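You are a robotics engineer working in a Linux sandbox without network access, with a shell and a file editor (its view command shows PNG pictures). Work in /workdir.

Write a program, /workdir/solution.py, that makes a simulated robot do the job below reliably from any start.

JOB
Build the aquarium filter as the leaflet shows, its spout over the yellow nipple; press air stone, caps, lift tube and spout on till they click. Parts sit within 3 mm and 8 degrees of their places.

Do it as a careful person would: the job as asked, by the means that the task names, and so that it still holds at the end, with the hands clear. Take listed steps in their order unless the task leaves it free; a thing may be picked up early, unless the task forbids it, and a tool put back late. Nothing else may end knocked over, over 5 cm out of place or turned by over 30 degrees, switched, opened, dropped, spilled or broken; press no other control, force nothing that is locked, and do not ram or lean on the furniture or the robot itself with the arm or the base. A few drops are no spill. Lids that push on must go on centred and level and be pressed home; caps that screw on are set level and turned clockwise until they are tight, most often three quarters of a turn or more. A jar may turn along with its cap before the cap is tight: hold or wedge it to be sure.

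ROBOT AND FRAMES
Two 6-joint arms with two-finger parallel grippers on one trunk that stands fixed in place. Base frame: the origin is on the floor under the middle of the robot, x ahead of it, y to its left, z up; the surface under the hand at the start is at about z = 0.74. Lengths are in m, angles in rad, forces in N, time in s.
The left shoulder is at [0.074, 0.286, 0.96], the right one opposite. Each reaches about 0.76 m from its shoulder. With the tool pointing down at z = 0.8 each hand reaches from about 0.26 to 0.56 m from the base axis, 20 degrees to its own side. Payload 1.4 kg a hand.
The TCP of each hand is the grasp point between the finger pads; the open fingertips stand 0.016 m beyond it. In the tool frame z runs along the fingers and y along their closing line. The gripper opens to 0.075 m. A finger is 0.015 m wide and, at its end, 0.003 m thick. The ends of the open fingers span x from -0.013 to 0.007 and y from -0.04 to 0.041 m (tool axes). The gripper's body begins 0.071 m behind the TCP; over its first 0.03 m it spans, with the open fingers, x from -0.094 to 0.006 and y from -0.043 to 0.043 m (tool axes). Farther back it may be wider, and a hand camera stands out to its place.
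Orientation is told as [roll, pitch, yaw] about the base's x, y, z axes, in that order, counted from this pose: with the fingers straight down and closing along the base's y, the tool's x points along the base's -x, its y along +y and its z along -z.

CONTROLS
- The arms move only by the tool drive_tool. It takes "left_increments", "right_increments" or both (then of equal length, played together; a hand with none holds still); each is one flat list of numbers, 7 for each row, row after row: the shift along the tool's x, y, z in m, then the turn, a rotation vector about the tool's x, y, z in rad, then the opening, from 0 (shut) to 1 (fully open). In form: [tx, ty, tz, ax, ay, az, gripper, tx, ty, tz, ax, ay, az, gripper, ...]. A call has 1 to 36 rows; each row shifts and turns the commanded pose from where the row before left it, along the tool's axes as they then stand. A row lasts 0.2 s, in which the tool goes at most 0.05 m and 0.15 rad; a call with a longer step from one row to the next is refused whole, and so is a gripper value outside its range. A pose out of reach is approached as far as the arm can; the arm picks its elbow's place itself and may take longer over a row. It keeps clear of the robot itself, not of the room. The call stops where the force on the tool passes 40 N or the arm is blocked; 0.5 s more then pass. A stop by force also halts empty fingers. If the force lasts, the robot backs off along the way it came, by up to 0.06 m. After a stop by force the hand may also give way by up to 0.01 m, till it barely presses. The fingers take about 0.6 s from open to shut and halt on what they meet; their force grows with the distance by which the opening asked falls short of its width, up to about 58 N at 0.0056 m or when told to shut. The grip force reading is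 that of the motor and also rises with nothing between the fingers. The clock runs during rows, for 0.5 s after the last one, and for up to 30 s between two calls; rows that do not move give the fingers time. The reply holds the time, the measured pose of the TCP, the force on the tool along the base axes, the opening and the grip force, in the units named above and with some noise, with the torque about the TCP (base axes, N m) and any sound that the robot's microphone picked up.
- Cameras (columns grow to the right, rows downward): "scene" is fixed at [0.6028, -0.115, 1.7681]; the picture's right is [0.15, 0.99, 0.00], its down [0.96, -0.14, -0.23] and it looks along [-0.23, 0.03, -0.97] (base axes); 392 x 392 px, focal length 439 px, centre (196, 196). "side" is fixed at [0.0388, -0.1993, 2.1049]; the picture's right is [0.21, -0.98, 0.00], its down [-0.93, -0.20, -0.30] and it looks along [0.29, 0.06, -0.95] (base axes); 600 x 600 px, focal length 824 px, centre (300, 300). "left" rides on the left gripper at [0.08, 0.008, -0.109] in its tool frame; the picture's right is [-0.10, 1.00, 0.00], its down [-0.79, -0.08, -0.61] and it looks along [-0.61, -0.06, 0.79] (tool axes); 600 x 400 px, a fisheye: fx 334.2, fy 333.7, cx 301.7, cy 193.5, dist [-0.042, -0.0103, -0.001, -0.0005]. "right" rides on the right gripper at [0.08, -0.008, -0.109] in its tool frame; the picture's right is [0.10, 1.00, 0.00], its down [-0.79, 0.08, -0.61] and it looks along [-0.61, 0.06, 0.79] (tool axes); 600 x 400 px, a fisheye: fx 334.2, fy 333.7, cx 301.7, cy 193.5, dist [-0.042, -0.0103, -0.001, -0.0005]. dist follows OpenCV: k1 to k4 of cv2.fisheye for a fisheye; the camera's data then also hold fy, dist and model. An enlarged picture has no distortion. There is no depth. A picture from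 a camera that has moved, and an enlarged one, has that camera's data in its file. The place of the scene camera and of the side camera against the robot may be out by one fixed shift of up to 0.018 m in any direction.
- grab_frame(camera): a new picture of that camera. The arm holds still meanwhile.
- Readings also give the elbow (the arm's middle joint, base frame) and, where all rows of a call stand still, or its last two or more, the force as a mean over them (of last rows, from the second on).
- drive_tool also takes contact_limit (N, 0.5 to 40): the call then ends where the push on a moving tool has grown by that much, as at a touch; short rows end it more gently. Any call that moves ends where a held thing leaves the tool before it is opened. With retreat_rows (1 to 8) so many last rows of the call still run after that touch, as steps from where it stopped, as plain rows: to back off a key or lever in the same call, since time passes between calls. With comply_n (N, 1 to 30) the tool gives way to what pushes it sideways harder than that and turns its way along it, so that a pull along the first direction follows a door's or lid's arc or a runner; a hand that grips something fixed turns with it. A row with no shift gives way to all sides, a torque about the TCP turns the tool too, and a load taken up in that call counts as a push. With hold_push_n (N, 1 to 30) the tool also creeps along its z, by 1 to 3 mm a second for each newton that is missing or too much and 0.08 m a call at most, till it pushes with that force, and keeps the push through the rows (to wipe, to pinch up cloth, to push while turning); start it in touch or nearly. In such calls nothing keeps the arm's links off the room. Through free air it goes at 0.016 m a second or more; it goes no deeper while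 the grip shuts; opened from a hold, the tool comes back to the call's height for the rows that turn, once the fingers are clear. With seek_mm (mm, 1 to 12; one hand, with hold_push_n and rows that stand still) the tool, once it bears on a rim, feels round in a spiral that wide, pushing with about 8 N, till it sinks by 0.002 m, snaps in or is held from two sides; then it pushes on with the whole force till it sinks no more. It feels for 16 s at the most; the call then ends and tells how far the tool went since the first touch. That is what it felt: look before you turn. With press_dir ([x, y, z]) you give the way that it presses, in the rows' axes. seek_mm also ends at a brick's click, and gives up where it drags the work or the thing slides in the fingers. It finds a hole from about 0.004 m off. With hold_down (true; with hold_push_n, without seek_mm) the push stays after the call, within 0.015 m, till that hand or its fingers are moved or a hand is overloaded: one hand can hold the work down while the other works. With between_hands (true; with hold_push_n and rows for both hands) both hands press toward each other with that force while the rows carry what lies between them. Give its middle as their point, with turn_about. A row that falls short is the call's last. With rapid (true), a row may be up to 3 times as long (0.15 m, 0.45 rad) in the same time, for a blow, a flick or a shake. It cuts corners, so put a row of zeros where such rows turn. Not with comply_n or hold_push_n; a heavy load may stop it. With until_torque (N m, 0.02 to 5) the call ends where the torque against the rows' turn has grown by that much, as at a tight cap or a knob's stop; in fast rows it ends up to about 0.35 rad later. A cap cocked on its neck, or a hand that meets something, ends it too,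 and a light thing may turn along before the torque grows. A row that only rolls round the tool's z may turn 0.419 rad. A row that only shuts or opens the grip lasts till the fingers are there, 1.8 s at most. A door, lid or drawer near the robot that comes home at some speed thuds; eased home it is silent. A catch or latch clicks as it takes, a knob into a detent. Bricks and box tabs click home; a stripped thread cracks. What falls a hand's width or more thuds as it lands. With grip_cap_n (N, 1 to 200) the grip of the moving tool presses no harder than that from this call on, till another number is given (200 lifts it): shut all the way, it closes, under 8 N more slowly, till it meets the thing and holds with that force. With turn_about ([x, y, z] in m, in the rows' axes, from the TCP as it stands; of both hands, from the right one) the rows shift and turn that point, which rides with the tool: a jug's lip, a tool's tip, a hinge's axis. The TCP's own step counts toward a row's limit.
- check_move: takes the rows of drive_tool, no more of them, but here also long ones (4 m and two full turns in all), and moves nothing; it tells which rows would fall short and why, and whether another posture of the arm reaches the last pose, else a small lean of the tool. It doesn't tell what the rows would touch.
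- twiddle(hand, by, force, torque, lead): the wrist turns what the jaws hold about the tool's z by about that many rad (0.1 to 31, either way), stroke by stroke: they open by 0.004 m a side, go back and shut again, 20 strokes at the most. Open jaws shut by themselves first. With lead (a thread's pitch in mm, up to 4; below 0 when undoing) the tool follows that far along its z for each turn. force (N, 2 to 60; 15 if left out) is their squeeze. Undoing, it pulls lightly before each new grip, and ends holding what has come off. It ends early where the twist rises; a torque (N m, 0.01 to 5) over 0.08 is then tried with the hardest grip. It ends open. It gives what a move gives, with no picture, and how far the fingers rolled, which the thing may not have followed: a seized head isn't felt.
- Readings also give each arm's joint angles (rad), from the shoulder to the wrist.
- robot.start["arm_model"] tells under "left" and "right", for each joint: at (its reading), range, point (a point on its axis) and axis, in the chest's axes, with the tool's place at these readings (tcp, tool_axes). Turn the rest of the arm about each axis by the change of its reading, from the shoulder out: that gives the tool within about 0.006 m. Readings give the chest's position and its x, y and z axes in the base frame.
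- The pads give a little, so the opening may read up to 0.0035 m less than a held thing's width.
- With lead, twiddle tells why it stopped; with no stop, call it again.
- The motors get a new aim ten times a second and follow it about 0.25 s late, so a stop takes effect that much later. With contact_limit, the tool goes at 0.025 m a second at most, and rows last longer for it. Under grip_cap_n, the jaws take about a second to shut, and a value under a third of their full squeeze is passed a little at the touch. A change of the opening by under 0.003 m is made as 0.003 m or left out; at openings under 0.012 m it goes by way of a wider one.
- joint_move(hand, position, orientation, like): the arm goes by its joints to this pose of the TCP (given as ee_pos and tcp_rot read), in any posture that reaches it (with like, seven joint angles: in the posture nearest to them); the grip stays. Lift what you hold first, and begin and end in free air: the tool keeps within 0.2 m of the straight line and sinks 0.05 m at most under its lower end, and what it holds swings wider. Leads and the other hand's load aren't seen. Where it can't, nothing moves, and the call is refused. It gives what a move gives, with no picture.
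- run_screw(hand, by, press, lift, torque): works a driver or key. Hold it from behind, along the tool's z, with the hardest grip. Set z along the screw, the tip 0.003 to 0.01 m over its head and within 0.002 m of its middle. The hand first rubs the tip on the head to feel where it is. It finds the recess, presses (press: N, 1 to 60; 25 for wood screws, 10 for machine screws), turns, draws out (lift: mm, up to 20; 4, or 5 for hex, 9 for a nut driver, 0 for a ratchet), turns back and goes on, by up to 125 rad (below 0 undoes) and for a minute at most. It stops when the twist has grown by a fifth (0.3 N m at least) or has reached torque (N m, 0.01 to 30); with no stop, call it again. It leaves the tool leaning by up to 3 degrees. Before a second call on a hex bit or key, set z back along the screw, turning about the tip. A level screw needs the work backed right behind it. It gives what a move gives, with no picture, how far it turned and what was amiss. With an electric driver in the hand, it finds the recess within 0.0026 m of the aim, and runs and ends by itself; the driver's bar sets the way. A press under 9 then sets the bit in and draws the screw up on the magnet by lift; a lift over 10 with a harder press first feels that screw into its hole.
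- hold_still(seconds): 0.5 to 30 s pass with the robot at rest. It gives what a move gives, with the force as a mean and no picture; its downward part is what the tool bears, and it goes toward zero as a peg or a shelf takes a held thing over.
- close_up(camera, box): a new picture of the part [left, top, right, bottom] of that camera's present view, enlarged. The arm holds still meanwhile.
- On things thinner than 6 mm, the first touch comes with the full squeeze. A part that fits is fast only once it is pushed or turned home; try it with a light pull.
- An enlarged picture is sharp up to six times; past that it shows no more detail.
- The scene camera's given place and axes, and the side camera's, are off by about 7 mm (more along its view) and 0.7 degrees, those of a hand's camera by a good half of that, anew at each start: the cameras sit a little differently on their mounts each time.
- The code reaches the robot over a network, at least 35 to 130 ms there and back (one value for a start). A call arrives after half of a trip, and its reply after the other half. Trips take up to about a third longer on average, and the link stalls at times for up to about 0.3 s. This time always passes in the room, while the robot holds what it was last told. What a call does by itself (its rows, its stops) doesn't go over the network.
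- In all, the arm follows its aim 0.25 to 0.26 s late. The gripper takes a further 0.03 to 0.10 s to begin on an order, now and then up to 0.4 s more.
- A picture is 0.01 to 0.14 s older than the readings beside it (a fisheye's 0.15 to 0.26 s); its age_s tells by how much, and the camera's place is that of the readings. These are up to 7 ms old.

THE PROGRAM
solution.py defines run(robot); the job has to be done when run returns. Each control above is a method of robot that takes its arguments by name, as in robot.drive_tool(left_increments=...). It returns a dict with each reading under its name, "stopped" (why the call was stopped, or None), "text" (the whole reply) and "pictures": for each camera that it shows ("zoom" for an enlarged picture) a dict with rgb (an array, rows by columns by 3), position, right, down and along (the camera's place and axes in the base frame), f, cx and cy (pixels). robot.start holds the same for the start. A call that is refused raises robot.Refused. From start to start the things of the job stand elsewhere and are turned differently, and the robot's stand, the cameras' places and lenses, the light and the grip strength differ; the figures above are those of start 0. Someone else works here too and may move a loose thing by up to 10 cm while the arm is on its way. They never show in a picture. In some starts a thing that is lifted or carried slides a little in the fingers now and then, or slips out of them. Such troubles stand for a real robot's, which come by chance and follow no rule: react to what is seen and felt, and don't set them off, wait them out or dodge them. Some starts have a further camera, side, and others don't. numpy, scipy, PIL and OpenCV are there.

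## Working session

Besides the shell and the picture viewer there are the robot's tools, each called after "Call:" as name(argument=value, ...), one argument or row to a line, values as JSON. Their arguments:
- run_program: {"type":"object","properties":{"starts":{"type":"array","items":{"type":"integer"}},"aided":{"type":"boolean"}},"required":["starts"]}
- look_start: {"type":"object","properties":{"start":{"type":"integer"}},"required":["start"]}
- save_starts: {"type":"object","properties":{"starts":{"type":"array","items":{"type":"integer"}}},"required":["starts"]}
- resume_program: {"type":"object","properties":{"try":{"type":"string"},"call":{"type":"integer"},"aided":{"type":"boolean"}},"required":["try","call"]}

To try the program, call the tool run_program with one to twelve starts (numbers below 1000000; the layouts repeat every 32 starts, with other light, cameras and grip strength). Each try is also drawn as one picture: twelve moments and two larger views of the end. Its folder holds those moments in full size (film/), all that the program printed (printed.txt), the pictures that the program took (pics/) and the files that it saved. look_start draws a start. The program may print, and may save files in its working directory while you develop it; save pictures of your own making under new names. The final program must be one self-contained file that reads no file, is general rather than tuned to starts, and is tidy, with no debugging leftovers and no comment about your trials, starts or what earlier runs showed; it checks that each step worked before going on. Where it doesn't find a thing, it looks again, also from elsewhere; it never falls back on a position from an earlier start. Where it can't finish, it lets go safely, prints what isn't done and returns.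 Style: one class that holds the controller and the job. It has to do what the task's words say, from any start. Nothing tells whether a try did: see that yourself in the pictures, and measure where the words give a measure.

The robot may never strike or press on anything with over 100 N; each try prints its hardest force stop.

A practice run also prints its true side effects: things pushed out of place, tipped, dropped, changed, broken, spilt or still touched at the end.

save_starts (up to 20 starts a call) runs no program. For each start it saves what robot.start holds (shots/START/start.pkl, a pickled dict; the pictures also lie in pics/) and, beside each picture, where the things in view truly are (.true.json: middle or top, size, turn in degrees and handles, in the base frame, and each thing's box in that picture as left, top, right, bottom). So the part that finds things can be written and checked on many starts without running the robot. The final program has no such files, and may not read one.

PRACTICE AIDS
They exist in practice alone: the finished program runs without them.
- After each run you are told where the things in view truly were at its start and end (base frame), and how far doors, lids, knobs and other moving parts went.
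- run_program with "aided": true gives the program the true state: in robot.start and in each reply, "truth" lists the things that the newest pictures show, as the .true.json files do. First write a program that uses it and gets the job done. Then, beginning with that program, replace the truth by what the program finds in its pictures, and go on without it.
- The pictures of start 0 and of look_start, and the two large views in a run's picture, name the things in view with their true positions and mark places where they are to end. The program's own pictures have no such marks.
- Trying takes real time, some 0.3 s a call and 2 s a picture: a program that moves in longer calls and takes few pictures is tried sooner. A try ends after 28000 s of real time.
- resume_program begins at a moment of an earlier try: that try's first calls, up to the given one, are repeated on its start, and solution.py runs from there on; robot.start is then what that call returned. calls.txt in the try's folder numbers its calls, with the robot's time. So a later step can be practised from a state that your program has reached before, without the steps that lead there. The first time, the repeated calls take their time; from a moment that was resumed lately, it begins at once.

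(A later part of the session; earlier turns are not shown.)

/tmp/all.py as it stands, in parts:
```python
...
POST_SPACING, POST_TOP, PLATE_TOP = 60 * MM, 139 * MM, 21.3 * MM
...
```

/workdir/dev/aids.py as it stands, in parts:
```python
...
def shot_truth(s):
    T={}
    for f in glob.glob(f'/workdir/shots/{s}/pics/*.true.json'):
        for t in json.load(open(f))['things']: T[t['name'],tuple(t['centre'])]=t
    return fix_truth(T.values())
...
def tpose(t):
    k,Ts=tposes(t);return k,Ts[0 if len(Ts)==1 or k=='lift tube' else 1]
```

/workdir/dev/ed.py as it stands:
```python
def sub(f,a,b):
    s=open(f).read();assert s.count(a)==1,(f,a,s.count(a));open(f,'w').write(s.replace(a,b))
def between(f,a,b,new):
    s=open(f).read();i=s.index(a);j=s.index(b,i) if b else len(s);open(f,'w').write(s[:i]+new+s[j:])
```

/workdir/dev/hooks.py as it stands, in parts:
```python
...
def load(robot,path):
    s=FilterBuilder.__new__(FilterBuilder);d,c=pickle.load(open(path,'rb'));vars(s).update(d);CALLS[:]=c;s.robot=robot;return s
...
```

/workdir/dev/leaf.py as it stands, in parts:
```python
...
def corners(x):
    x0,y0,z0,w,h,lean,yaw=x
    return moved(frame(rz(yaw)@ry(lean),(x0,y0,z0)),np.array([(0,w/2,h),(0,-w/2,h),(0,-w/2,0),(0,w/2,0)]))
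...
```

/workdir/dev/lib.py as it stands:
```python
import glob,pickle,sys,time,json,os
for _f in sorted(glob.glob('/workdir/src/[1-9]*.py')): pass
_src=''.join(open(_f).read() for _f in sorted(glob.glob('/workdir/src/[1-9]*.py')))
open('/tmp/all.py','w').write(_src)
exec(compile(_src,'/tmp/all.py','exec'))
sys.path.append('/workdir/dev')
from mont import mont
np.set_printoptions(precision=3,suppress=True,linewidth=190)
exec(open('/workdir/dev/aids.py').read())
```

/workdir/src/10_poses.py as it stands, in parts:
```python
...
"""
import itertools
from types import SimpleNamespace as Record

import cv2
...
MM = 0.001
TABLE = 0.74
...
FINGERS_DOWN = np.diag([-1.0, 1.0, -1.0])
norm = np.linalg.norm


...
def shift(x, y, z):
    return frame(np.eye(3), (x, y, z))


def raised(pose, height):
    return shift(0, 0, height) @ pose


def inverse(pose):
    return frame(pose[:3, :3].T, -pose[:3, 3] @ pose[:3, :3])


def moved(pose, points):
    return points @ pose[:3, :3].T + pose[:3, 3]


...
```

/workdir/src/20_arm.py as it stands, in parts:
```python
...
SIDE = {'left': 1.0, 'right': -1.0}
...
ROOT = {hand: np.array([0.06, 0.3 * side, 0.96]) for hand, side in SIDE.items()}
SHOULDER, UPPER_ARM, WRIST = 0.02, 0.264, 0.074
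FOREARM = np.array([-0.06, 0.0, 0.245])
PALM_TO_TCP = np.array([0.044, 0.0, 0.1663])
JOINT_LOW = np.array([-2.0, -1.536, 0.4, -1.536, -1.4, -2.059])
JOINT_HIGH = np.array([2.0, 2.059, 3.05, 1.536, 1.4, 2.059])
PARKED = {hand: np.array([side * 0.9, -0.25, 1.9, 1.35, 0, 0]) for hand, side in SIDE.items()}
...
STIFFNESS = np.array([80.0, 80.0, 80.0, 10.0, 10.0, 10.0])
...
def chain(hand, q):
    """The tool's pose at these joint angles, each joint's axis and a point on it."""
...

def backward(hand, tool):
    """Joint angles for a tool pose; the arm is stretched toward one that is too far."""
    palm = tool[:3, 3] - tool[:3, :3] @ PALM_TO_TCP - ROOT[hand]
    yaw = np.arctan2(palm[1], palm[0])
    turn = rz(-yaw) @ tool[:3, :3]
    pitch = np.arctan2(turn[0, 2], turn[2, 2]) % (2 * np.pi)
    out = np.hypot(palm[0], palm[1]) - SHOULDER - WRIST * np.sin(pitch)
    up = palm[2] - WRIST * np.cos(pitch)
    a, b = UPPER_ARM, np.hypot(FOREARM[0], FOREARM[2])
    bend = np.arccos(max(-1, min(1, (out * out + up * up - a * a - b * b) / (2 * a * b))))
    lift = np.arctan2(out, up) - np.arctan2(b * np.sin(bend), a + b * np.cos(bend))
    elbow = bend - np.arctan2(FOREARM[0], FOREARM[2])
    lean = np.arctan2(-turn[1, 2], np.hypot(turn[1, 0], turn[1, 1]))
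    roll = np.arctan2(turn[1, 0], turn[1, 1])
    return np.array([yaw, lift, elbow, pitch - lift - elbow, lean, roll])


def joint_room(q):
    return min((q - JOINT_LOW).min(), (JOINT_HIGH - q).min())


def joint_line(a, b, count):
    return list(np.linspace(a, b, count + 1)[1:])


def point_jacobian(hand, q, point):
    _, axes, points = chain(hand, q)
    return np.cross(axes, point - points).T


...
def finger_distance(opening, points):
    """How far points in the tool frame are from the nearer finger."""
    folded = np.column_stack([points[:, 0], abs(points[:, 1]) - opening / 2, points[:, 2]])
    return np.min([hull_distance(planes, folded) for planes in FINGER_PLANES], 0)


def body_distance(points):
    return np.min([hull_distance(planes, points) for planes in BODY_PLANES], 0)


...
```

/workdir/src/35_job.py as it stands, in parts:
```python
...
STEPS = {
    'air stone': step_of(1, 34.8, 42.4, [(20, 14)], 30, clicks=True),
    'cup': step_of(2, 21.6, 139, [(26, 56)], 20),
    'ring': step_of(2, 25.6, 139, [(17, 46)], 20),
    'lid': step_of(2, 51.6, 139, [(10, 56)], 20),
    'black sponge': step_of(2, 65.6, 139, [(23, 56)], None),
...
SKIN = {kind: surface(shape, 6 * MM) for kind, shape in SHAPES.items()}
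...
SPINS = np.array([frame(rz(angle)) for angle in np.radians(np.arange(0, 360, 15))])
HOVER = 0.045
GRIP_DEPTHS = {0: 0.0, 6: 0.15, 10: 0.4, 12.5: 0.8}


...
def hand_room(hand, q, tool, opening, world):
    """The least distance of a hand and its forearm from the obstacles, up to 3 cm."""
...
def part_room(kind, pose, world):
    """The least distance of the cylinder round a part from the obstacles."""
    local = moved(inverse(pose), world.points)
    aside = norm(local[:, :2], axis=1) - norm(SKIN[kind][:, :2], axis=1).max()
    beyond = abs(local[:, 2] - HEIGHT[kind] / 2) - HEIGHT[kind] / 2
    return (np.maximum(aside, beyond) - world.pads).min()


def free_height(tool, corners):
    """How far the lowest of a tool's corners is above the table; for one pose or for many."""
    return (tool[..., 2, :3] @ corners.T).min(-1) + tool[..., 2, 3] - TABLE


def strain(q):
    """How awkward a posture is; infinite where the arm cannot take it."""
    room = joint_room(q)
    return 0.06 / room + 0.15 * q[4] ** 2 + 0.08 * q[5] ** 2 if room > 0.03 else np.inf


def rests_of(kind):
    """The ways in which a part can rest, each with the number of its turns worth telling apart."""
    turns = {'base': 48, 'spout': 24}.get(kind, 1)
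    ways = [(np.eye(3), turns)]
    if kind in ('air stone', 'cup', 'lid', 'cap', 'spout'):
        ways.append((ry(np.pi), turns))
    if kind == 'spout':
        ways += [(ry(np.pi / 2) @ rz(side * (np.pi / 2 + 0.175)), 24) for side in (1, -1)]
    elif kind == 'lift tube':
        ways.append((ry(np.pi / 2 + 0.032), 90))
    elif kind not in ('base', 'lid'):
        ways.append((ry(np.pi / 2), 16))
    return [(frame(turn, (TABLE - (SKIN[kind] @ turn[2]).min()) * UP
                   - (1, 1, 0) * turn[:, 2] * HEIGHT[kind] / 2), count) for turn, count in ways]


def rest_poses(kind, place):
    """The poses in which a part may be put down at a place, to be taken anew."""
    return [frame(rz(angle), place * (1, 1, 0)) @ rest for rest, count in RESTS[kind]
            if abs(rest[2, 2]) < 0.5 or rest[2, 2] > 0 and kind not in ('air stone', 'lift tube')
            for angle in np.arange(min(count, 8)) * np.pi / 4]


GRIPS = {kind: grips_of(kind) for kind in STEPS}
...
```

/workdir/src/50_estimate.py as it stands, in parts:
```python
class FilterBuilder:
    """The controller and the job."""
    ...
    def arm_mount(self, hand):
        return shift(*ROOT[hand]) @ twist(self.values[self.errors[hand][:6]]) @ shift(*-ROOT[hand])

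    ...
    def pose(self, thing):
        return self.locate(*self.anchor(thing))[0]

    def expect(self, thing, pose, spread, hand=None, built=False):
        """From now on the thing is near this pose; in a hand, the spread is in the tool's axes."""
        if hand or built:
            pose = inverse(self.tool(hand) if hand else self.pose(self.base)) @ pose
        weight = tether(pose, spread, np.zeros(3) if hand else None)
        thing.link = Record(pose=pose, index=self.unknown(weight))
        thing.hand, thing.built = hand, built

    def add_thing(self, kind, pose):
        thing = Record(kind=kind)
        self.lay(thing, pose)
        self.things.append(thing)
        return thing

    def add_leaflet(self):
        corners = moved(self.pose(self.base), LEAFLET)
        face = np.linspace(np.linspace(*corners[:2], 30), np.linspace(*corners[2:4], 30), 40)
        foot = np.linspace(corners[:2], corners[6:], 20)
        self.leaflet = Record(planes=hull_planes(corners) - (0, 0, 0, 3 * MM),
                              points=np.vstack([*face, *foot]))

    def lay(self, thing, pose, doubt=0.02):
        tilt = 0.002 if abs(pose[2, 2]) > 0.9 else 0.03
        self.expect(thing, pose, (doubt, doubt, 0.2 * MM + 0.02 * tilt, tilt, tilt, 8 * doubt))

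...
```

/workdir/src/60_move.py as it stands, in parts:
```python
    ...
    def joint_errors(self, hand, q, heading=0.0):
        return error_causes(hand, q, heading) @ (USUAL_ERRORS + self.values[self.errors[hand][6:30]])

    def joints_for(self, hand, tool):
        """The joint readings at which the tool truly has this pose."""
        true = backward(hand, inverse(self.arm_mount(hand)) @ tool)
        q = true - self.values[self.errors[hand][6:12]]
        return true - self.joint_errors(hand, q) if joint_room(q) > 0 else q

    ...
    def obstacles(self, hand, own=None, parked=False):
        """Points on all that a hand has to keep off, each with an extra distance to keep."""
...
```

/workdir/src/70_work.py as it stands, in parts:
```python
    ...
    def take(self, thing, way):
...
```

```bash
cd /workdir && cat dev/t_plan.py && python3 - <<'E'
exec(open('/workdir/dev/ed.py').read())
between('src/20_arm.py','def backward','def joint_line','''def backward(hand, tool):
    """Joint angles for a tool pose, or for many; the arm is stretched toward one too far off."""
    x, y, z = np.moveaxis(tool[..., :3, 3] - tool[..., :3, :3] @ PALM_TO_TCP - ROOT[hand], -1, 0)
    yaw = np.arctan2(y, x)
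    ahead = np.cos(yaw) * tool[..., 0, 2] + np.sin(yaw) * tool[..., 1, 2]
    aside = [np.cos(yaw) * tool[..., 1, i] - np.sin(yaw) * tool[..., 0, i] for i in range(3)]
    pitch = np.arctan2(ahead, tool[..., 2, 2]) % (2 * np.pi)
    out = np.hypot(x, y) - SHOULDER - WRIST * np.sin(pitch)
    up = z - WRIST * np.cos(pitch)
    a, b = UPPER_ARM, np.hypot(FOREARM[0], FOREARM[2])
    bend = np.arccos(np.clip((out * out + up * up - a * a - b * b) / (2 * a * b), -1, 1))
    lift = np.arctan2(out, up) - np.arctan2(b * np.sin(bend), a + b * np.cos(bend))
    elbow = bend - np.arctan2(FOREARM[0], FOREARM[2])
    lean = np.arctan2(-aside[2], np.hypot(aside[0], aside[1]))
    roll = np.arctan2(aside[0], aside[1])
    return np.stack([yaw, lift, elbow, pitch - lift - elbow, lean, roll], -1)


def joint_room(q):
    return np.minimum(q - JOINT_LOW, JOINT_HIGH - q).min(-1)


''')
between('src/35_job.py',"    return 0.06 / room","def rests_of","""    cost = 0.06 / np.maximum(room, 0.01) + 0.15 * q[..., 4] ** 2 + 0.08 * q[..., 5] ** 2
    return np.where(room > 0.03, cost + 4 * np.maximum(1.1 - q[..., 2], 0) ** 2, np.inf)


def press_limit(hand, q, point):
    \"\"\"The hardest downward push at a point for which the command can still lead the joints.\"\"\"
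    lead = -point_jacobian(hand, q, point)[2] / STIFFNESS
    room = np.where(lead > 0, JOINT_HIGH - q, q - JOINT_LOW)
    return min(FULL_PRESS, 0.6 / norm(lead @ chain(hand, q)[1]), *(room / (abs(lead) + 1e-6)))


""")
sub('src/35_job.py',"HOVER = 0.045\n","HOVER = 0.045\nFULL_PRESS = 34\n")
E
cat > src/65_plan.py <<'E'
    # ------------------------------------------------------------ choosing grips

    def seat(self, kind, side):
        return self.pose(self.base) @ shift(0, side * POST_SPACING, STEPS[kind].seat)

    def strains(self, hand, tools):
        q = backward(hand, inverse(self.arm_mount(hand)) @ tools)
        return strain(q - self.joint_errors(hand, PARKED[hand]))

    def site(self, kind, pose, worlds, seated=False, firm=0.03):
        """A place where a part is taken or left, with the least cost of each hand, grip and spin.

        Obstacles are reckoned with later, for the few choices that come into question.
        """
        step, grips = STEPS[kind], GRIPS[kind]
        tools = pose @ np.array([grip.poses for grip in grips])
        down, lean = -tools[..., 2, 2], abs(tools[..., 2, 1])
        if seated:
            rise = step.entry - step.seat + 0.015
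            usable, extra = down > -0.1, (1.5 if step.clicks else 0.5) * (1 - down)
        else:
            rise = HOVER
            heights = np.array([free_height(spun, grip.corners) for spun, grip in zip(tools, grips)])
            usable = (heights > 1.2 * MM) & (down > 0.5) & (lean < 0.72)
            extra = 4 * lean + np.exp(-abs(heights) / (2 * MM))
        floors = {hand: np.full(usable.shape, np.inf) for hand in SIDE}
        for hand, floor in floors.items():
            floor[usable] = extra[usable] + 0.65 * sum(
                self.strains(hand, raised(tools[usable], up)) for up in (0, rise))
        return Record(kind=kind, pose=pose, worlds=worlds, seated=seated, firm=firm, rise=rise,
                      floors=floors, ways={},
                      least={hand: floor.min(1) for hand, floor in floors.items()})

    def table_cost(self, site, way):
        """What tight room adds to the cost of a way to take or to leave a resting part."""
        grip = way.grip
        own = moved(inverse(way.hold), SKIN[site.kind])
        if (finger_distance(grip.width, own).min() < -MM or body_distance(own).min() < 5 * MM
                or moved(way.tool, grip.corners)[:, 0].min() < 0.15):
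            return np.inf
        room = free_height(way.tool, grip.corners[grip.corners[:, 2] < -0.02])
        for up in (0, 0.02, HOVER):
            room = min(room, self.room_at(way.hand, raised(way.tool, up), grip.gape,
                                          site.worlds[way.hand]))
            if room < 2 * MM:
                return np.inf
        return 2 * np.exp(-room / (5 * MM))

    def seat_cost(self, site, way):
        """The like at a seat. A part that slides down a post may be let go somewhat above it."""
        grip, clicks, best = way.grip, STEPS[site.kind].clicks, np.inf
        for fall in np.arange(0, MM if clicks else min(0.06, site.rise - 0.035), 0.004):
            if best < 30 * fall:
                break
            tool = raised(way.tool, fall)
            room = min(free_height(tool, grip.corners),
                       *(self.room_at(way.hand, tool, opening, site.worlds[way.hand])
                         for opening in (grip.gape, grip.width)))
            cost = 30 * fall + 1.5 * np.exp(-room / (4 * MM)) if room > 2.5 * MM else np.inf
            if cost < best:
                best, way.fall = cost, fall
        if clicks and best < np.inf:
            limit = press_limit(way.hand, self.joints_for(way.hand, way.tool), site.pose[:3, 3])
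            best += site.firm * (FULL_PRESS - limit)
        return best

    def room_at(self, hand, tool, opening, world):
        return hand_room(hand, self.joints_for(hand, tool), tool, opening, world)

    def best_way(self, site, hand, index):
        """The best spin for one hand and one grip at a site."""
        if (hand, index) not in site.ways:
            grip, floors = GRIPS[site.kind][index], site.floors[hand][index]
            best = Record(cost=np.inf)
            for spin in np.argsort(floors):
                if floors[spin] >= best.cost - 0.1:
                    break
                way = Record(hand=hand, grip=grip, hold=grip.poses[spin],
                             tool=site.pose @ grip.poses[spin], fall=0.0)
                way.cost = floors[spin] + (self.seat_cost if site.seated else self.table_cost)(site, way)
                best = min(best, way, key=COST)
            site.ways[hand, index], site.least[hand][index] = best, best.cost
        return site.ways[hand, index]

    def best_move(self, sites, limit=np.inf):
        """The cheapest hand and grip that serve at all of the sites, if one is under the limit."""
        best = Record(cost=np.inf)
        for floor, hand, index in move_floors(sites):
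            if floor >= min(limit, best.cost - 0.1):
                break
            cost, ways = GRIPS[sites[0].kind][index].cost, []
            for site in sites:
                if cost < min(limit, best.cost):
                    ways.append(self.best_way(site, hand, index))
                    cost += ways[-1].cost
            if cost < min(limit, best.cost):
                best = Record(take=ways[0], leave=ways[-1], goal=sites[-1], cost=cost)
        return best

    def plan(self, thing, seat):
        """How to take a thing and where to: its seat or, failing that, a handier resting place."""
        worlds = {hand: self.obstacles(hand, thing, parked=True) for hand in SIDE}
        origin = self.site(thing.kind, self.pose(thing), worlds)
        goal = self.site(thing.kind, seat, worlds, seated=True)
        best = self.best_move([origin, goal])
        if best.cost < 4 + self.best_move([origin]).cost:
            return best
        stops = [self.site(thing.kind, rest, worlds) for place in self.spare_places(worlds['left'])
                 for rest in rest_poses(thing.kind, place)
                 if part_room(thing.kind, rest, worlds['left']) > 0.012]
        stops.sort(key=lambda stop: move_floors([stop, goal])[0][0] + move_floors([origin, stop])[0][0])
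        for stop in stops:
            first = move_floors([origin, stop])[0][0] + 2
            onward = self.best_move([stop, goal], best.cost - 0.3 - first if first < np.inf else 0)
            if onward.cost < np.inf:
                move = self.best_move([origin, stop], best.cost - onward.cost - 2)
                move.cost += onward.cost + 2
                best = min(best, move, key=COST)
        for stop in stops:
            if best.cost == np.inf:
                best = self.best_move([origin, stop])
        return best

    def spare_places(self, world):
        """Free places on the table round the base, the roomiest first."""
        places = moved(self.pose(self.base), np.array(list(itertools.product(
            np.arange(-0.16, 0.09, 0.03), np.arange(-0.27, 0.28, 0.03), [0]))))
        places = places[abs(places[:, 1]) < 0.22]
        low = world.points[world.points[:, 2] < TABLE + 0.06, :2]
        rooms = [min(norm(low - place[:2], axis=1).min(), 0.09) - 0.1 * norm(place[:2] - (0.36, 0))
                 for place in places]
        chosen = []
        for place in places[np.argsort(rooms)[::-1]]:
            if len(chosen) < 8 and all(norm(place - other) > 0.05 for other in chosen):
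                chosen.append(place)
        return chosen

E
python3 - <<'E'
exec(open('/workdir/dev/ed.py').read())
sub('src/35_job.py',"def rests_of",'''def move_floors(sites):
    """Each hand and grip with the least that it can cost at the sites, the cheapest first."""
    own = np.array([grip.cost for grip in GRIPS[sites[0].kind]])
    return sorted((floor, hand, index) for hand in SIDE
                  for index, floor in enumerate(own + sum(site.least[hand] for site in sites)))


def rests_of''')
sub('src/10_poses.py',"norm = np.linalg.norm\n","COST = operator.attrgetter('cost')\nnorm = np.linalg.norm\n")
sub('src/10_poses.py',"import itertools\n","import itertools\nimport operator\n")
E
cat > dev/t_plan.py <<'E'
exec(open('/workdir/dev/lib.py').read())
for s in map(int,sys.argv[1:]):
    B=FilterBuilder(Record(start=pickle.load(open(f'/workdir/shots/{s}/start.pkl','rb'))))
    for h in SIDE: B.arms[h].q=PARKED[h]
    for t in shot_truth(s):
        k,T=tpose(t)
        if k=='air stone': T[2,3]=.747
        th=B.add_thing(k,T)
        if k=='base': B.base=th;B.add_leaflet()
    out=[];t0=time.time()
    for k,step in STEPS.items():
        for side in ((1,-1) if step.count==2 else (0,)):
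            L=[t for t in B.things if t.kind==k and not t.built]
            if not L: out.append(k+' unseen');continue
            th=max(L,key=lambda t:B.pose(t)[1,3]*side);o=''
            for i in range(4):
                m=B.plan(th,B.seat(k,side))
                if m.cost==np.inf: o+=' FAIL%s'%B.pose(th)[:2,2:].T.round(2).tolist();break
                o+=' %.1f%s(%d,%d>%d)'%(m.cost,m.take.hand[0],*np.degrees([np.arccos(-m.take.tool[2,2]),np.arcsin(abs(m.take.tool[2,1])),np.arccos(-m.leave.tool[2,2])]).round())
                if m.goal.seated: break
                B.lay(th,m.goal.pose)
            if step.count==1 or m.cost>2.8 or i: out.append(k[:4]+o)
            B.expect(th,B.seat(k,side),[MM]*6,built=True)
    print(s,'%.0fs'%(time.time()-t0),' | '.join(out),flush=True)
E
export OMP_NUM_THREADS=1 OPENBLAS_NUM_THREADS=1; (timeout 560 python3 dev/t_plan.py $(seq 0 15) > /tmp/p1 2>&1 & timeout 560 python3 dev/t_plan.py $(seq 16 31) > /tmp/p2 2>&1; wait); cat /tmp/p1 /tmp/p2
```

```text
exec(open('/workdir/dev/lib.py').read())
def desc(w):
    h=w.hold;return '%s a%.0f'%(w.hand[0],np.degrees(np.arctan2(-h[2,0],-h[2,2])))
for s in map(int,sys.argv[1:]):
    st=pickle.load(open(f'shots/{s}/start.pkl','rb'));B=FilterBuilder(Record(start=st))
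    for t in shot_truth(s):
        k,T=tpose(t)
        if k=='air stone': T[2,3]=.747
        if k=='lift tube': T=frame(rz(np.arctan2(T[1,2],T[0,2]))@RESTS[k][1][0][:3,:3],[*T[:2,3],RESTS[k][1][0][2,3]])
        th=B.add_thing(k,T)
        if k=='base': B.base=th;B.add_leaflet()
    t0=time.time();out=[]
    for k,step in STEPS.items():
        for side in ((1,-1) if step.count==2 else (0,)):
            th=max([t for t in B.things if t.kind==k and not t.built],key=lambda t:B.pose(t)[1,3]*side);seat=B.seat(k,side)
            for _ in range(3):
                m=B.plan(th,seat)
                if m.cost==np.inf: out.append(k[:4]+' FAIL');break
                out.append('%s %s %.1f %s'%(k[:4],desc(m.take),m.cost,'RELAY' if m.rest is not None else 'f%.0f'%(m.leave.fall*1e3)))
                if m.rest is None: break
                B.lay(th,m.rest)
            B.lay(th,seat);th.built=True
    print(s,'%.0fs'%(time.time()-t0),'|'.join(o for o in out if len(sys.argv)<6 or 'RELAY' in o or 'FAIL' in o or float(o.split()[-2])>6),flush=True)
0 27s air  7.0r(5,0>5) 3.5l(25,0>65) | lift 2.8r(17,0>75) | spou 6.6r(27,10>65)
1 23s air  1.6l(5,0>5) 1.9l(5,0>5) 1.9l(5,0>5) 1.9l(5,0>5) | lift 2.2r(27,0>65) | spou 5.4r(27,10>65)
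2 30s air  7.6l(5,0>5) 3.5r(25,0>65) | lift 4.0l(18,0>75) | spou FAIL[[0.22, -0.97], [0.59, -0.15]]
3 13s air  4.7r(25,0>65) | lift 9.7l(30,30>3) 2.3l(27,0>65) | spou 8.1l(40,0>40) 4.4r(27,10>65)
4 30s air  1.6r(5,0>5) 1.9l(5,0>5) 1.7r(5,0>5) 1.6r(5,0>5) | cap FAIL[[0.0, 0.0], [0.75, -0.22]] | lift 5.0l(23,0>23) 2.2r(27,0>65) | spou FAIL[[-0.33, 0.95], [0.59, -0.04]]
5 30s air  7.1l(5,0>5) 3.6r(25,0>65) | lift 2.3l(27,0>65) | spou 11.4l(18,10>18) 4.4r(27,10>65)
6 14s air  8.1l(5,0>5) 3.6l(25,0>65) | lid FAIL[[0.0, 0.0], [0.76, -0.34]] | lift 3.6l(27,0>65) | spou FAIL[[-0.26, -0.97], [0.63, -0.1]]
7 11s air  3.7r(25,0>65) | ring 2.8l(45,0>45) | lift 2.6l(47,0>45) | spou FAIL[[-0.95, -0.31], [0.65, 0.07]]
8 31s air  8.0l(5,0>5) 3.7l(25,0>65) | lift 2.2l(47,0>45) | spou 11.0l(40,0>40) 4.4r(27,10>65)
9 28s air  7.1r(5,0>5) 3.5l(25,0>65) | lift 4.0l(17,0>75) | spou FAIL[[-0.14, -0.99], [0.55, -0.28]]
10 31s air  FAIL[[-0.16, 0.99], [0.55, -0.07]] | lift 7.9r(37,0>37) 2.2l(27,0>65) | spou FAIL[[0.92, -0.39], [0.56, -0.16]]
11 26s air  7.4l(5,0>5) 3.4l(25,0>65) | lift 4.3l(17,0>75) | spou 5.1r(27,10>65)
12 27s air  7.7r(5,0>5) 3.6l(25,0>65) | lift 4.8l(17,15>85) | spou 4.7r(18,10>75)
13 27s air  7.2r(5,0>5) 3.6l(25,0>65) | cap 4.8l(35,0>35) | lift 3.9l(17,0>75) | spou FAIL[[0.63, -0.78], [0.53, -0.14]]
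14 15s air  7.1r(5,0>5) 3.5l(25,0>65) | cap FAIL[[0.0, 0.0], [0.78, -0.41]] | lift 2.4l(27,0>65) | spou 4.5r(27,10>65)
15 18s air  FAIL[[-0.57, 0.82], [0.74, 0.27]] | lift 2.2l(27,0>65) | spou 5.5r(11,10>95)
16 18s air  3.4r(25,0>65) | lift 5.1l(33,0>33) 2.3r(27,0>65) | spou 8.4l(5,0>5) 4.5r(27,10>65)
17 27s air  3.4r(25,0>65) | lift 6.4r(3,0>3) 2.2r(47,0>45) | spou 5.5r(46,10>45)
18 22s air  8.7l(0,0>0) 3.6l(25,0>65) | lift 3.0r(27,0>65) | spou 7.8r(10,0>10) 4.1r(46,10>45)
19 21s air  4.6r(25,0>65) | lift 4.2r(23,15>75) | spou 5.2r(11,10>85)
20 29s air  3.4l(25,0>65) | cap 3.0l(45,0>45) | lift FAIL[[0.72, -0.69], [0.69, 0.46]] | spou 8.4r(40,0>40) 4.4r(27,10>65)
21 29s air  8.0r(15,0>15) 3.6r(25,0>65) | lift 6.8r(37,0>37) 2.1r(47,0>45) | spou 6.9r(11,10>85)
22 26s air  7.4r(5,0>5) 3.5l(25,0>65) | lift 5.5l(17,15>85) | spou FAIL[[-0.84, -0.54], [0.57, 0.22]]
23 29s air  7.2l(5,0>5) 3.6l(25,0>65) | lift 2.9l(7,0>85) | spou 8.4l(10,0>10) 4.4r(27,10>65)
24 29s air  4.3r(25,0>65) | lift 2.1l(27,0>65) | spou 10.6l(20,0>20) 4.8r(11,10>85)
25 29s air  3.4l(25,0>65) | lift 2.5l(47,0>45) | spou 8.7l(5,0>5) 4.4r(27,10>65)
26 13s air  2.2r(15,0>15) 1.9r(5,0>5) 1.9r(5,0>5) 1.9r(5,0>5) | cap 4.6l(45,0>45) | cap FAIL[[0.0, 0.0], [0.75, -0.23]] | lift 4.2l(3,0>95) | spou FAIL[[-0.14, -0.99], [0.59, 0.27]]
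27 19s air  13.1l(15,0>0) 6.1l(25,0>65) | blue FAIL[[0.0, 0.0], [0.76, 0.22]] | lift 6.0r(43,0>43) 2.3l(27,0>65) | spou 6.9r(45,0>45) 1.7r(35,0>35)
28 30s air  3.1r(15,0>15) 2.1l(5,0>5) 1.8l(5,0>5) 1.8l(5,0>5) | lift 2.3l(27,0>65) | spou 4.9r(36,10>55)
29 40s air  1.7l(5,0>5) 1.7r(5,0>5) 1.6r(5,0>5) 1.6r(5,0>5) | lift 7.5r(43,0>43) 2.2l(27,0>65) | spou 8.1l(10,0>10) 4.4r(27,10>65)
30 30s air  4.4r(25,0>65) | lift 2.5l(47,0>45) | spou FAIL[[0.57, -0.82], [0.67, -0.21]]
31 34s air  7.8l(5,0>5) 4.0l(25,0>65) | lift 5.1l(33,0>33) 2.3r(27,0>65) | spou 6.8l(46,10>45) 1.2r(25,0>25)
```

```bash
cd /workdir && wc -l src/*.py dev/*.py && cat dev/mk.sh && cat src/0*.py src/10_poses.py src/20_arm.py
```

```text
   115 src/10_poses.py
   153 src/20_arm.py
   172 src/30_parts.py
   142 src/35_job.py
   173 src/40_vision.py
   146 src/50_estimate.py
   157 src/55_look.py
   190 src/60_move.py
   137 src/65_plan.py
   107 src/70_work.py
    33 dev/aids.py
    32 dev/campose.py
    56 dev/col1.py
    16 dev/col2.py
    33 dev/dims.py
    25 dev/dims2.py
    85 dev/dims3.py
     4 dev/ed.py
    28 dev/errfit.py
    30 dev/errfit2.py
   116 dev/geo.py
    30 dev/geo2.py
    12 dev/grip1.py
    16 dev/grip2.py
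    38 dev/hooks.py
    11 dev/k1.py
    16 dev/kin0.py
     8 dev/kin1.py
    20 dev/leaf.py
     9 dev/lib.py
    16 dev/mont.py
    27 dev/plot.py
    12 dev/summ.py
    28 dev/t_err.py
    49 dev/t_err2.py
    15 dev/t_err3.py
    29 dev/t_err4.py
    20 dev/t_est.py
    24 dev/t_plan.py
    47 dev/x1.py
    12 dev/x2.py
    29 dev/x3.py
    17 dev/x4.py
  2435 total
#!/bin/bash
cd /workdir
if [ -z "$1" ]; then cat src/[1-9]*.py > solution.py; else cat src/[1-9]*.py dev/hooks.py dev/aids.py dev/$1.py > solution.py; fi
"""Builds the aquarium filter of the leaflet with the two-armed robot.

The parts are found by colour and outline, and measured by fitting their shapes to the edges in
the pictures. All measurements go into one least-squares estimate, which also learns the errors
of the arms and the cameras. Each part is then gripped in a way that suits both its resting place
and its seat, measured in the hand, set on, pressed home where it has to click, and checked.

Poses are 4 x 4 matrices and twists are (shift, rotation vector), in metres and radians.
"""
import itertools
import operator
from types import SimpleNamespace as Record

import cv2
import numpy as np
from scipy.linalg import block_diag, cho_factor, cho_solve
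from scipy.ndimage import gaussian_filter1d
from scipy.spatial import ConvexHull
from scipy.spatial.transform import Rotation

MM = 0.001
TABLE = 0.74
UP = np.array([0.0, 0.0, 1.0])
FINGERS_DOWN = np.diag([-1.0, 1.0, -1.0])
COST = operator.attrgetter('cost')
norm = np.linalg.norm


# ---------------------------------------------------------------- poses

def rx(angle):
    c, s = np.cos(angle), np.sin(angle)
    return np.array([[1, 0, 0], [0, c, -s], [0, s, c]])


def ry(angle):
    c, s = np.cos(angle), np.sin(angle)
    return np.array([[c, 0, s], [0, 1, 0], [-s, 0, c]])


def rz(angle):
    c, s = np.cos(angle), np.sin(angle)
    return np.array([[c, -s, 0], [s, c, 0], [0, 0, 1]])


def frame(turn, place=(0, 0, 0)):
    pose = np.eye(4)
    pose[:3, :3] = turn
    pose[:3, 3] = place
    return pose


def shift(x, y, z):
    return frame(np.eye(3), (x, y, z))


def raised(pose, height):
    return shift(0, 0, height) @ pose


def inverse(pose):
    return frame(pose[:3, :3].T, -pose[:3, 3] @ pose[:3, :3])


def moved(pose, points):
    return points @ pose[:3, :3].T + pose[:3, 3]


def skew(v):
    return np.array([[0, -v[2], v[1]], [v[2], 0, -v[0]], [-v[1], v[0], 0]])


def twist(x):
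    return frame(cv2.Rodrigues(np.array(x[3:], float))[0], x[:3])


def twist_slope(x):
    """The motion, in the outer axes, that a small change of a twist's numbers makes."""
    slope = np.eye(6)
    slope[3:, 3:] += skew(x[3:]) / 2 + skew(x[3:]) @ skew(x[3:]) / 6
    slope[:3, 3:] = skew(x[:3]) @ slope[3:, 3:]
    return slope


def untwist(pose):
    axis = np.array([pose[2, 1] - pose[1, 2], pose[0, 2] - pose[2, 0], pose[1, 0] - pose[0, 1]])
    size = norm(axis) + 1e-12
    angle = np.arctan2(size, pose[0, 0] + pose[1, 1] + pose[2, 2] - 1)
    return np.concatenate([pose[:3, 3], axis * angle / size])


def adjoint(pose):
    """Takes a twist in the pose's own axes to the same motion in the outer axes."""
    matrix = np.zeros((6, 6))
    matrix[:3, :3] = matrix[3:, 3:] = pose[:3, :3]
    matrix[:3, 3:] = skew(pose[:3, 3]) @ pose[:3, :3]
    return matrix


def tether(pose, spread, pivot=None):
    """The weight on a pose's own twist, for a spread in the outer axes round a pivot."""
    pivot = pose[:3, 3] if pivot is None else pivot
    scaled = adjoint(shift(*-pivot) @ pose) / np.array(spread)[:, None]
    return scaled.T @ scaled


def nudged(pose, ways, reach, step):
    """The pose, shifted to each point of a grid along the given directions."""
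    count = int(round(reach / step))
    grid = np.array(list(itertools.product(range(-count, count + 1), repeat=len(ways))))
    poses = np.tile(pose, (len(grid), 1, 1))
    poses[:, :3, 3] += step * grid @ np.array(ways)
    return poses


# ---------------------------------------------------------------- the arms

SIDE = {'left': 1.0, 'right': -1.0}
OTHER = {'left': 'right', 'right': 'left'}
ROOT = {hand: np.array([0.06, 0.3 * side, 0.96]) for hand, side in SIDE.items()}
SHOULDER, UPPER_ARM, WRIST = 0.02, 0.264, 0.074
FOREARM = np.array([-0.06, 0.0, 0.245])
PALM_TO_TCP = np.array([0.044, 0.0, 0.1663])
JOINT_LOW = np.array([-2.0, -1.536, 0.4, -1.536, -1.4, -2.059])
JOINT_HIGH = np.array([2.0, 2.059, 3.05, 1.536, 1.4, 2.059])
PARKED = {hand: np.array([side * 0.9, -0.25, 1.9, 1.35, 0, 0]) for hand, side in SIDE.items()}
WIDEST = 0.075
STIFFNESS = np.array([80.0, 80.0, 80.0, 10.0, 10.0, 10.0])
FRICTION_LAG = np.array([0.004, 0.012, 0.010, 0.006, 0.006, 0.005])

# The errors of an arm, with their spreads: its mount, then for each joint the offset, the sag per
# N m, the play and the change as the elbow straightens, and last the mount of the hand's camera.
ARM_SPREAD = np.array([0.012] * 3 + [0.015] * 3 + [0.03] * 3 + [0.06] * 3 + [0.0005] * 3
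                      + [0.003] * 3 + [0.0006] * 6 + [0.02, 0.06, 0.1, 0.04, 0.005, 0.005]
                      + [0.003] * 3 + [0.005] * 3)
SAG = np.array([1.7, 1.0, 0.8, 5.5, 5.5, 5.5]) / 1000
PLAY = np.array([2.6, 2.6, 2.6, 1.8, 2.1, 1.9]) / 1000
USUAL_ERRORS = np.concatenate([np.zeros(6), SAG, PLAY, np.zeros(6)])
CAMERA_SPREAD = np.array([0.015] * 3 + [0.012] * 3)


def chain(hand, q):
    """The tool's pose at these joint angles, each joint's axis and a point on it."""
    yaw = rz(q[0])
    pitch = yaw @ ry(q[1] + q[2] + q[3])
    turn = pitch @ rx(q[4]) @ rz(q[5])
    shoulder = ROOT[hand] + SHOULDER * yaw[:, 0]
    elbow = shoulder + UPPER_ARM * (yaw @ ry(q[1]))[:, 2]
    wrist = elbow + yaw @ ry(q[1] + q[2]) @ FOREARM
    palm = wrist + WRIST * pitch[:, 2]
    axes = np.array([UP, yaw[:, 1], yaw[:, 1], yaw[:, 1], pitch[:, 0], turn[:, 2]])
    points = np.array([ROOT[hand], shoulder, elbow, wrist, palm, palm])
    return frame(turn, palm + turn @ PALM_TO_TCP), axes, points


def forward(hand, q):
    return chain(hand, q)[0]


def backward(hand, tool):
    """Joint angles for a tool pose, or for many; the arm is stretched toward one too far off."""
    x, y, z = np.moveaxis(tool[..., :3, 3] - tool[..., :3, :3] @ PALM_TO_TCP - ROOT[hand], -1, 0)
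    yaw = np.arctan2(y, x)
    ahead = np.cos(yaw) * tool[..., 0, 2] + np.sin(yaw) * tool[..., 1, 2]
    aside = [np.cos(yaw) * tool[..., 1, i] - np.sin(yaw) * tool[..., 0, i] for i in range(3)]
    pitch = np.arctan2(ahead, tool[..., 2, 2]) % (2 * np.pi)
    out = np.hypot(x, y) - SHOULDER - WRIST * np.sin(pitch)
    up = z - WRIST * np.cos(pitch)
    a, b = UPPER_ARM, np.hypot(FOREARM[0], FOREARM[2])
    bend = np.arccos(np.clip((out * out + up * up - a * a - b * b) / (2 * a * b), -1, 1))
    lift = np.arctan2(out, up) - np.arctan2(b * np.sin(bend), a + b * np.cos(bend))
    elbow = bend - np.arctan2(FOREARM[0], FOREARM[2])
    lean = np.arctan2(-aside[2], np.hypot(aside[0], aside[1]))
    roll = np.arctan2(aside[0], aside[1])
    return np.stack([yaw, lift, elbow, pitch - lift - elbow, lean, roll], -1)


def joint_room(q):
    return np.minimum(q - JOINT_LOW, JOINT_HIGH - q).min(-1)


def joint_line(a, b, count):
    return list(np.linspace(a, b, count + 1)[1:])


def point_jacobian(hand, q, point):
    _, axes, points = chain(hand, q)
    return np.cross(axes, point - points).T


def read_joints(reply, hand):
    """The six joint angles of a reply, sharpened by its finer reading of the TCP."""
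    a, sign = reply[hand + '_joint angles'], -SIDE[hand]
    q = np.array([sign * a[0], a[1], a[3], a[4], sign * (a[5] - np.pi / 2), sign * a[6]])
    tcp = forward(hand, q)[:3, 3]
    slope = point_jacobian(hand, q, tcp)
    miss = np.array(reply[hand + '_ee_pos']) - tcp
    return q + slope.T @ np.linalg.solve(slope @ slope.T + 0.01 * np.eye(3), miss)


def weight_torques(hand, q):
    """Roughly what each joint bears of the arm's own weight."""
    tool, axes, points = chain(hand, q)
    middles = (points + np.vstack([points[1:], tool[:3, 3] - 0.036 * tool[:3, 0]])) / 2
    weights = np.array([[0.0], [12.7], [8.8], [4.4], [3.9], [5.9]])
    beyond = np.triu(np.ones((6, 6)))
    moments = beyond @ (weights * middles) - beyond @ weights * points
    return axes[:, 1] * moments[:, 0] - axes[:, 0] * moments[:, 1]


def error_causes(hand, q, heading=0.0, push=0.0):
    """How far each joint is off its reading for one unit of each of the joints' errors."""
    torques = weight_torques(hand, q) - heading * FRICTION_LAG * STIFFNESS / 2 - push
    return np.hstack([np.eye(6), np.diag(torques), np.diag(np.tanh(torques / 0.06)),
                      np.eye(6) * min(max(1 - q[2], 0), 0.5)])


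def gripper_corners(opening):
    """The hand as convex pieces, each by its corners in the tool frame."""
    finger = ([(6.5, 16, 2.5), (-5, 16, 2.5), (6.5, -12, 8.5), (-30, -12, 8.5)],
              [(6.5, -12, 8.5), (-30, -12, 8.5), (-55, -36, 17), (6.5, -52, 23), (6.5, -68, 23),
               (-55, -68, 23), (-55, -52, 23)],
              [(-55, -36, 17), (-92, -52, 23), (-92, -68, 23), (-55, -68, 23), (-55, -52, 23)])
    pieces = [[(x, side * (opening / MM / 2 + y), z) for x, z, thick in part for y in (0, thick)]
              for part in finger for side in (1, -1)]
    boxes = (((-94, 7), (-45, 45), (-92, -62)), ((-76, -12), (-32, 32), (-200, -90)),
             ((-15, 76), (-12, 12), (-129, -113)), ((72, 103), (-23, 23), (-135, -103)))
    pieces += [list(itertools.product(*box)) for box in boxes]
    return [np.array(corners) * MM for corners in pieces]


def hull_planes(corners):
    return np.unique(ConvexHull(corners).equations.round(6), axis=0)


def hull_distance(planes, points):
    return (points @ planes[:, :3].T + planes[:, 3]).max(1)


def hull_hides(planes, points, eye):
    """Which of the points a convex body hides from the eye."""
    a = points @ planes[:, :3].T + planes[:, 3]
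    b = planes[:, :3] @ eye + planes[:, 3]
    t = a / (a - b + 1e-15)
    enter = np.where((a > 0) & (b <= 0), t, 0).max(1)
    leave = np.where((a <= 0) & (b > 0), t, 1).min(1)
    return ~((a > 0) & (b > 0)).any(1) & (enter < leave)


SHUT_HAND = [hull_planes(corners) for corners in gripper_corners(0)]
FINGER_PLANES, BODY_PLANES = SHUT_HAND[0:6:2], SHUT_HAND[6:]


def finger_distance(opening, points):
    """How far points in the tool frame are from the nearer finger."""
    folded = np.column_stack([points[:, 0], abs(points[:, 1]) - opening / 2, points[:, 2]])
    return np.min([hull_distance(planes, folded) for planes in FINGER_PLANES], 0)


def body_distance(points):
    return np.min([hull_distance(planes, points) for planes in BODY_PLANES], 0)


def segment_distance(a, b, points):
    share = np.clip((points - a) @ (b - a) / ((b - a) @ (b - a)), 0, 1)
    return norm(points - a - share[:, None] * (b - a), axis=1)

cat: 'src/0*.py': No such file or directory
```

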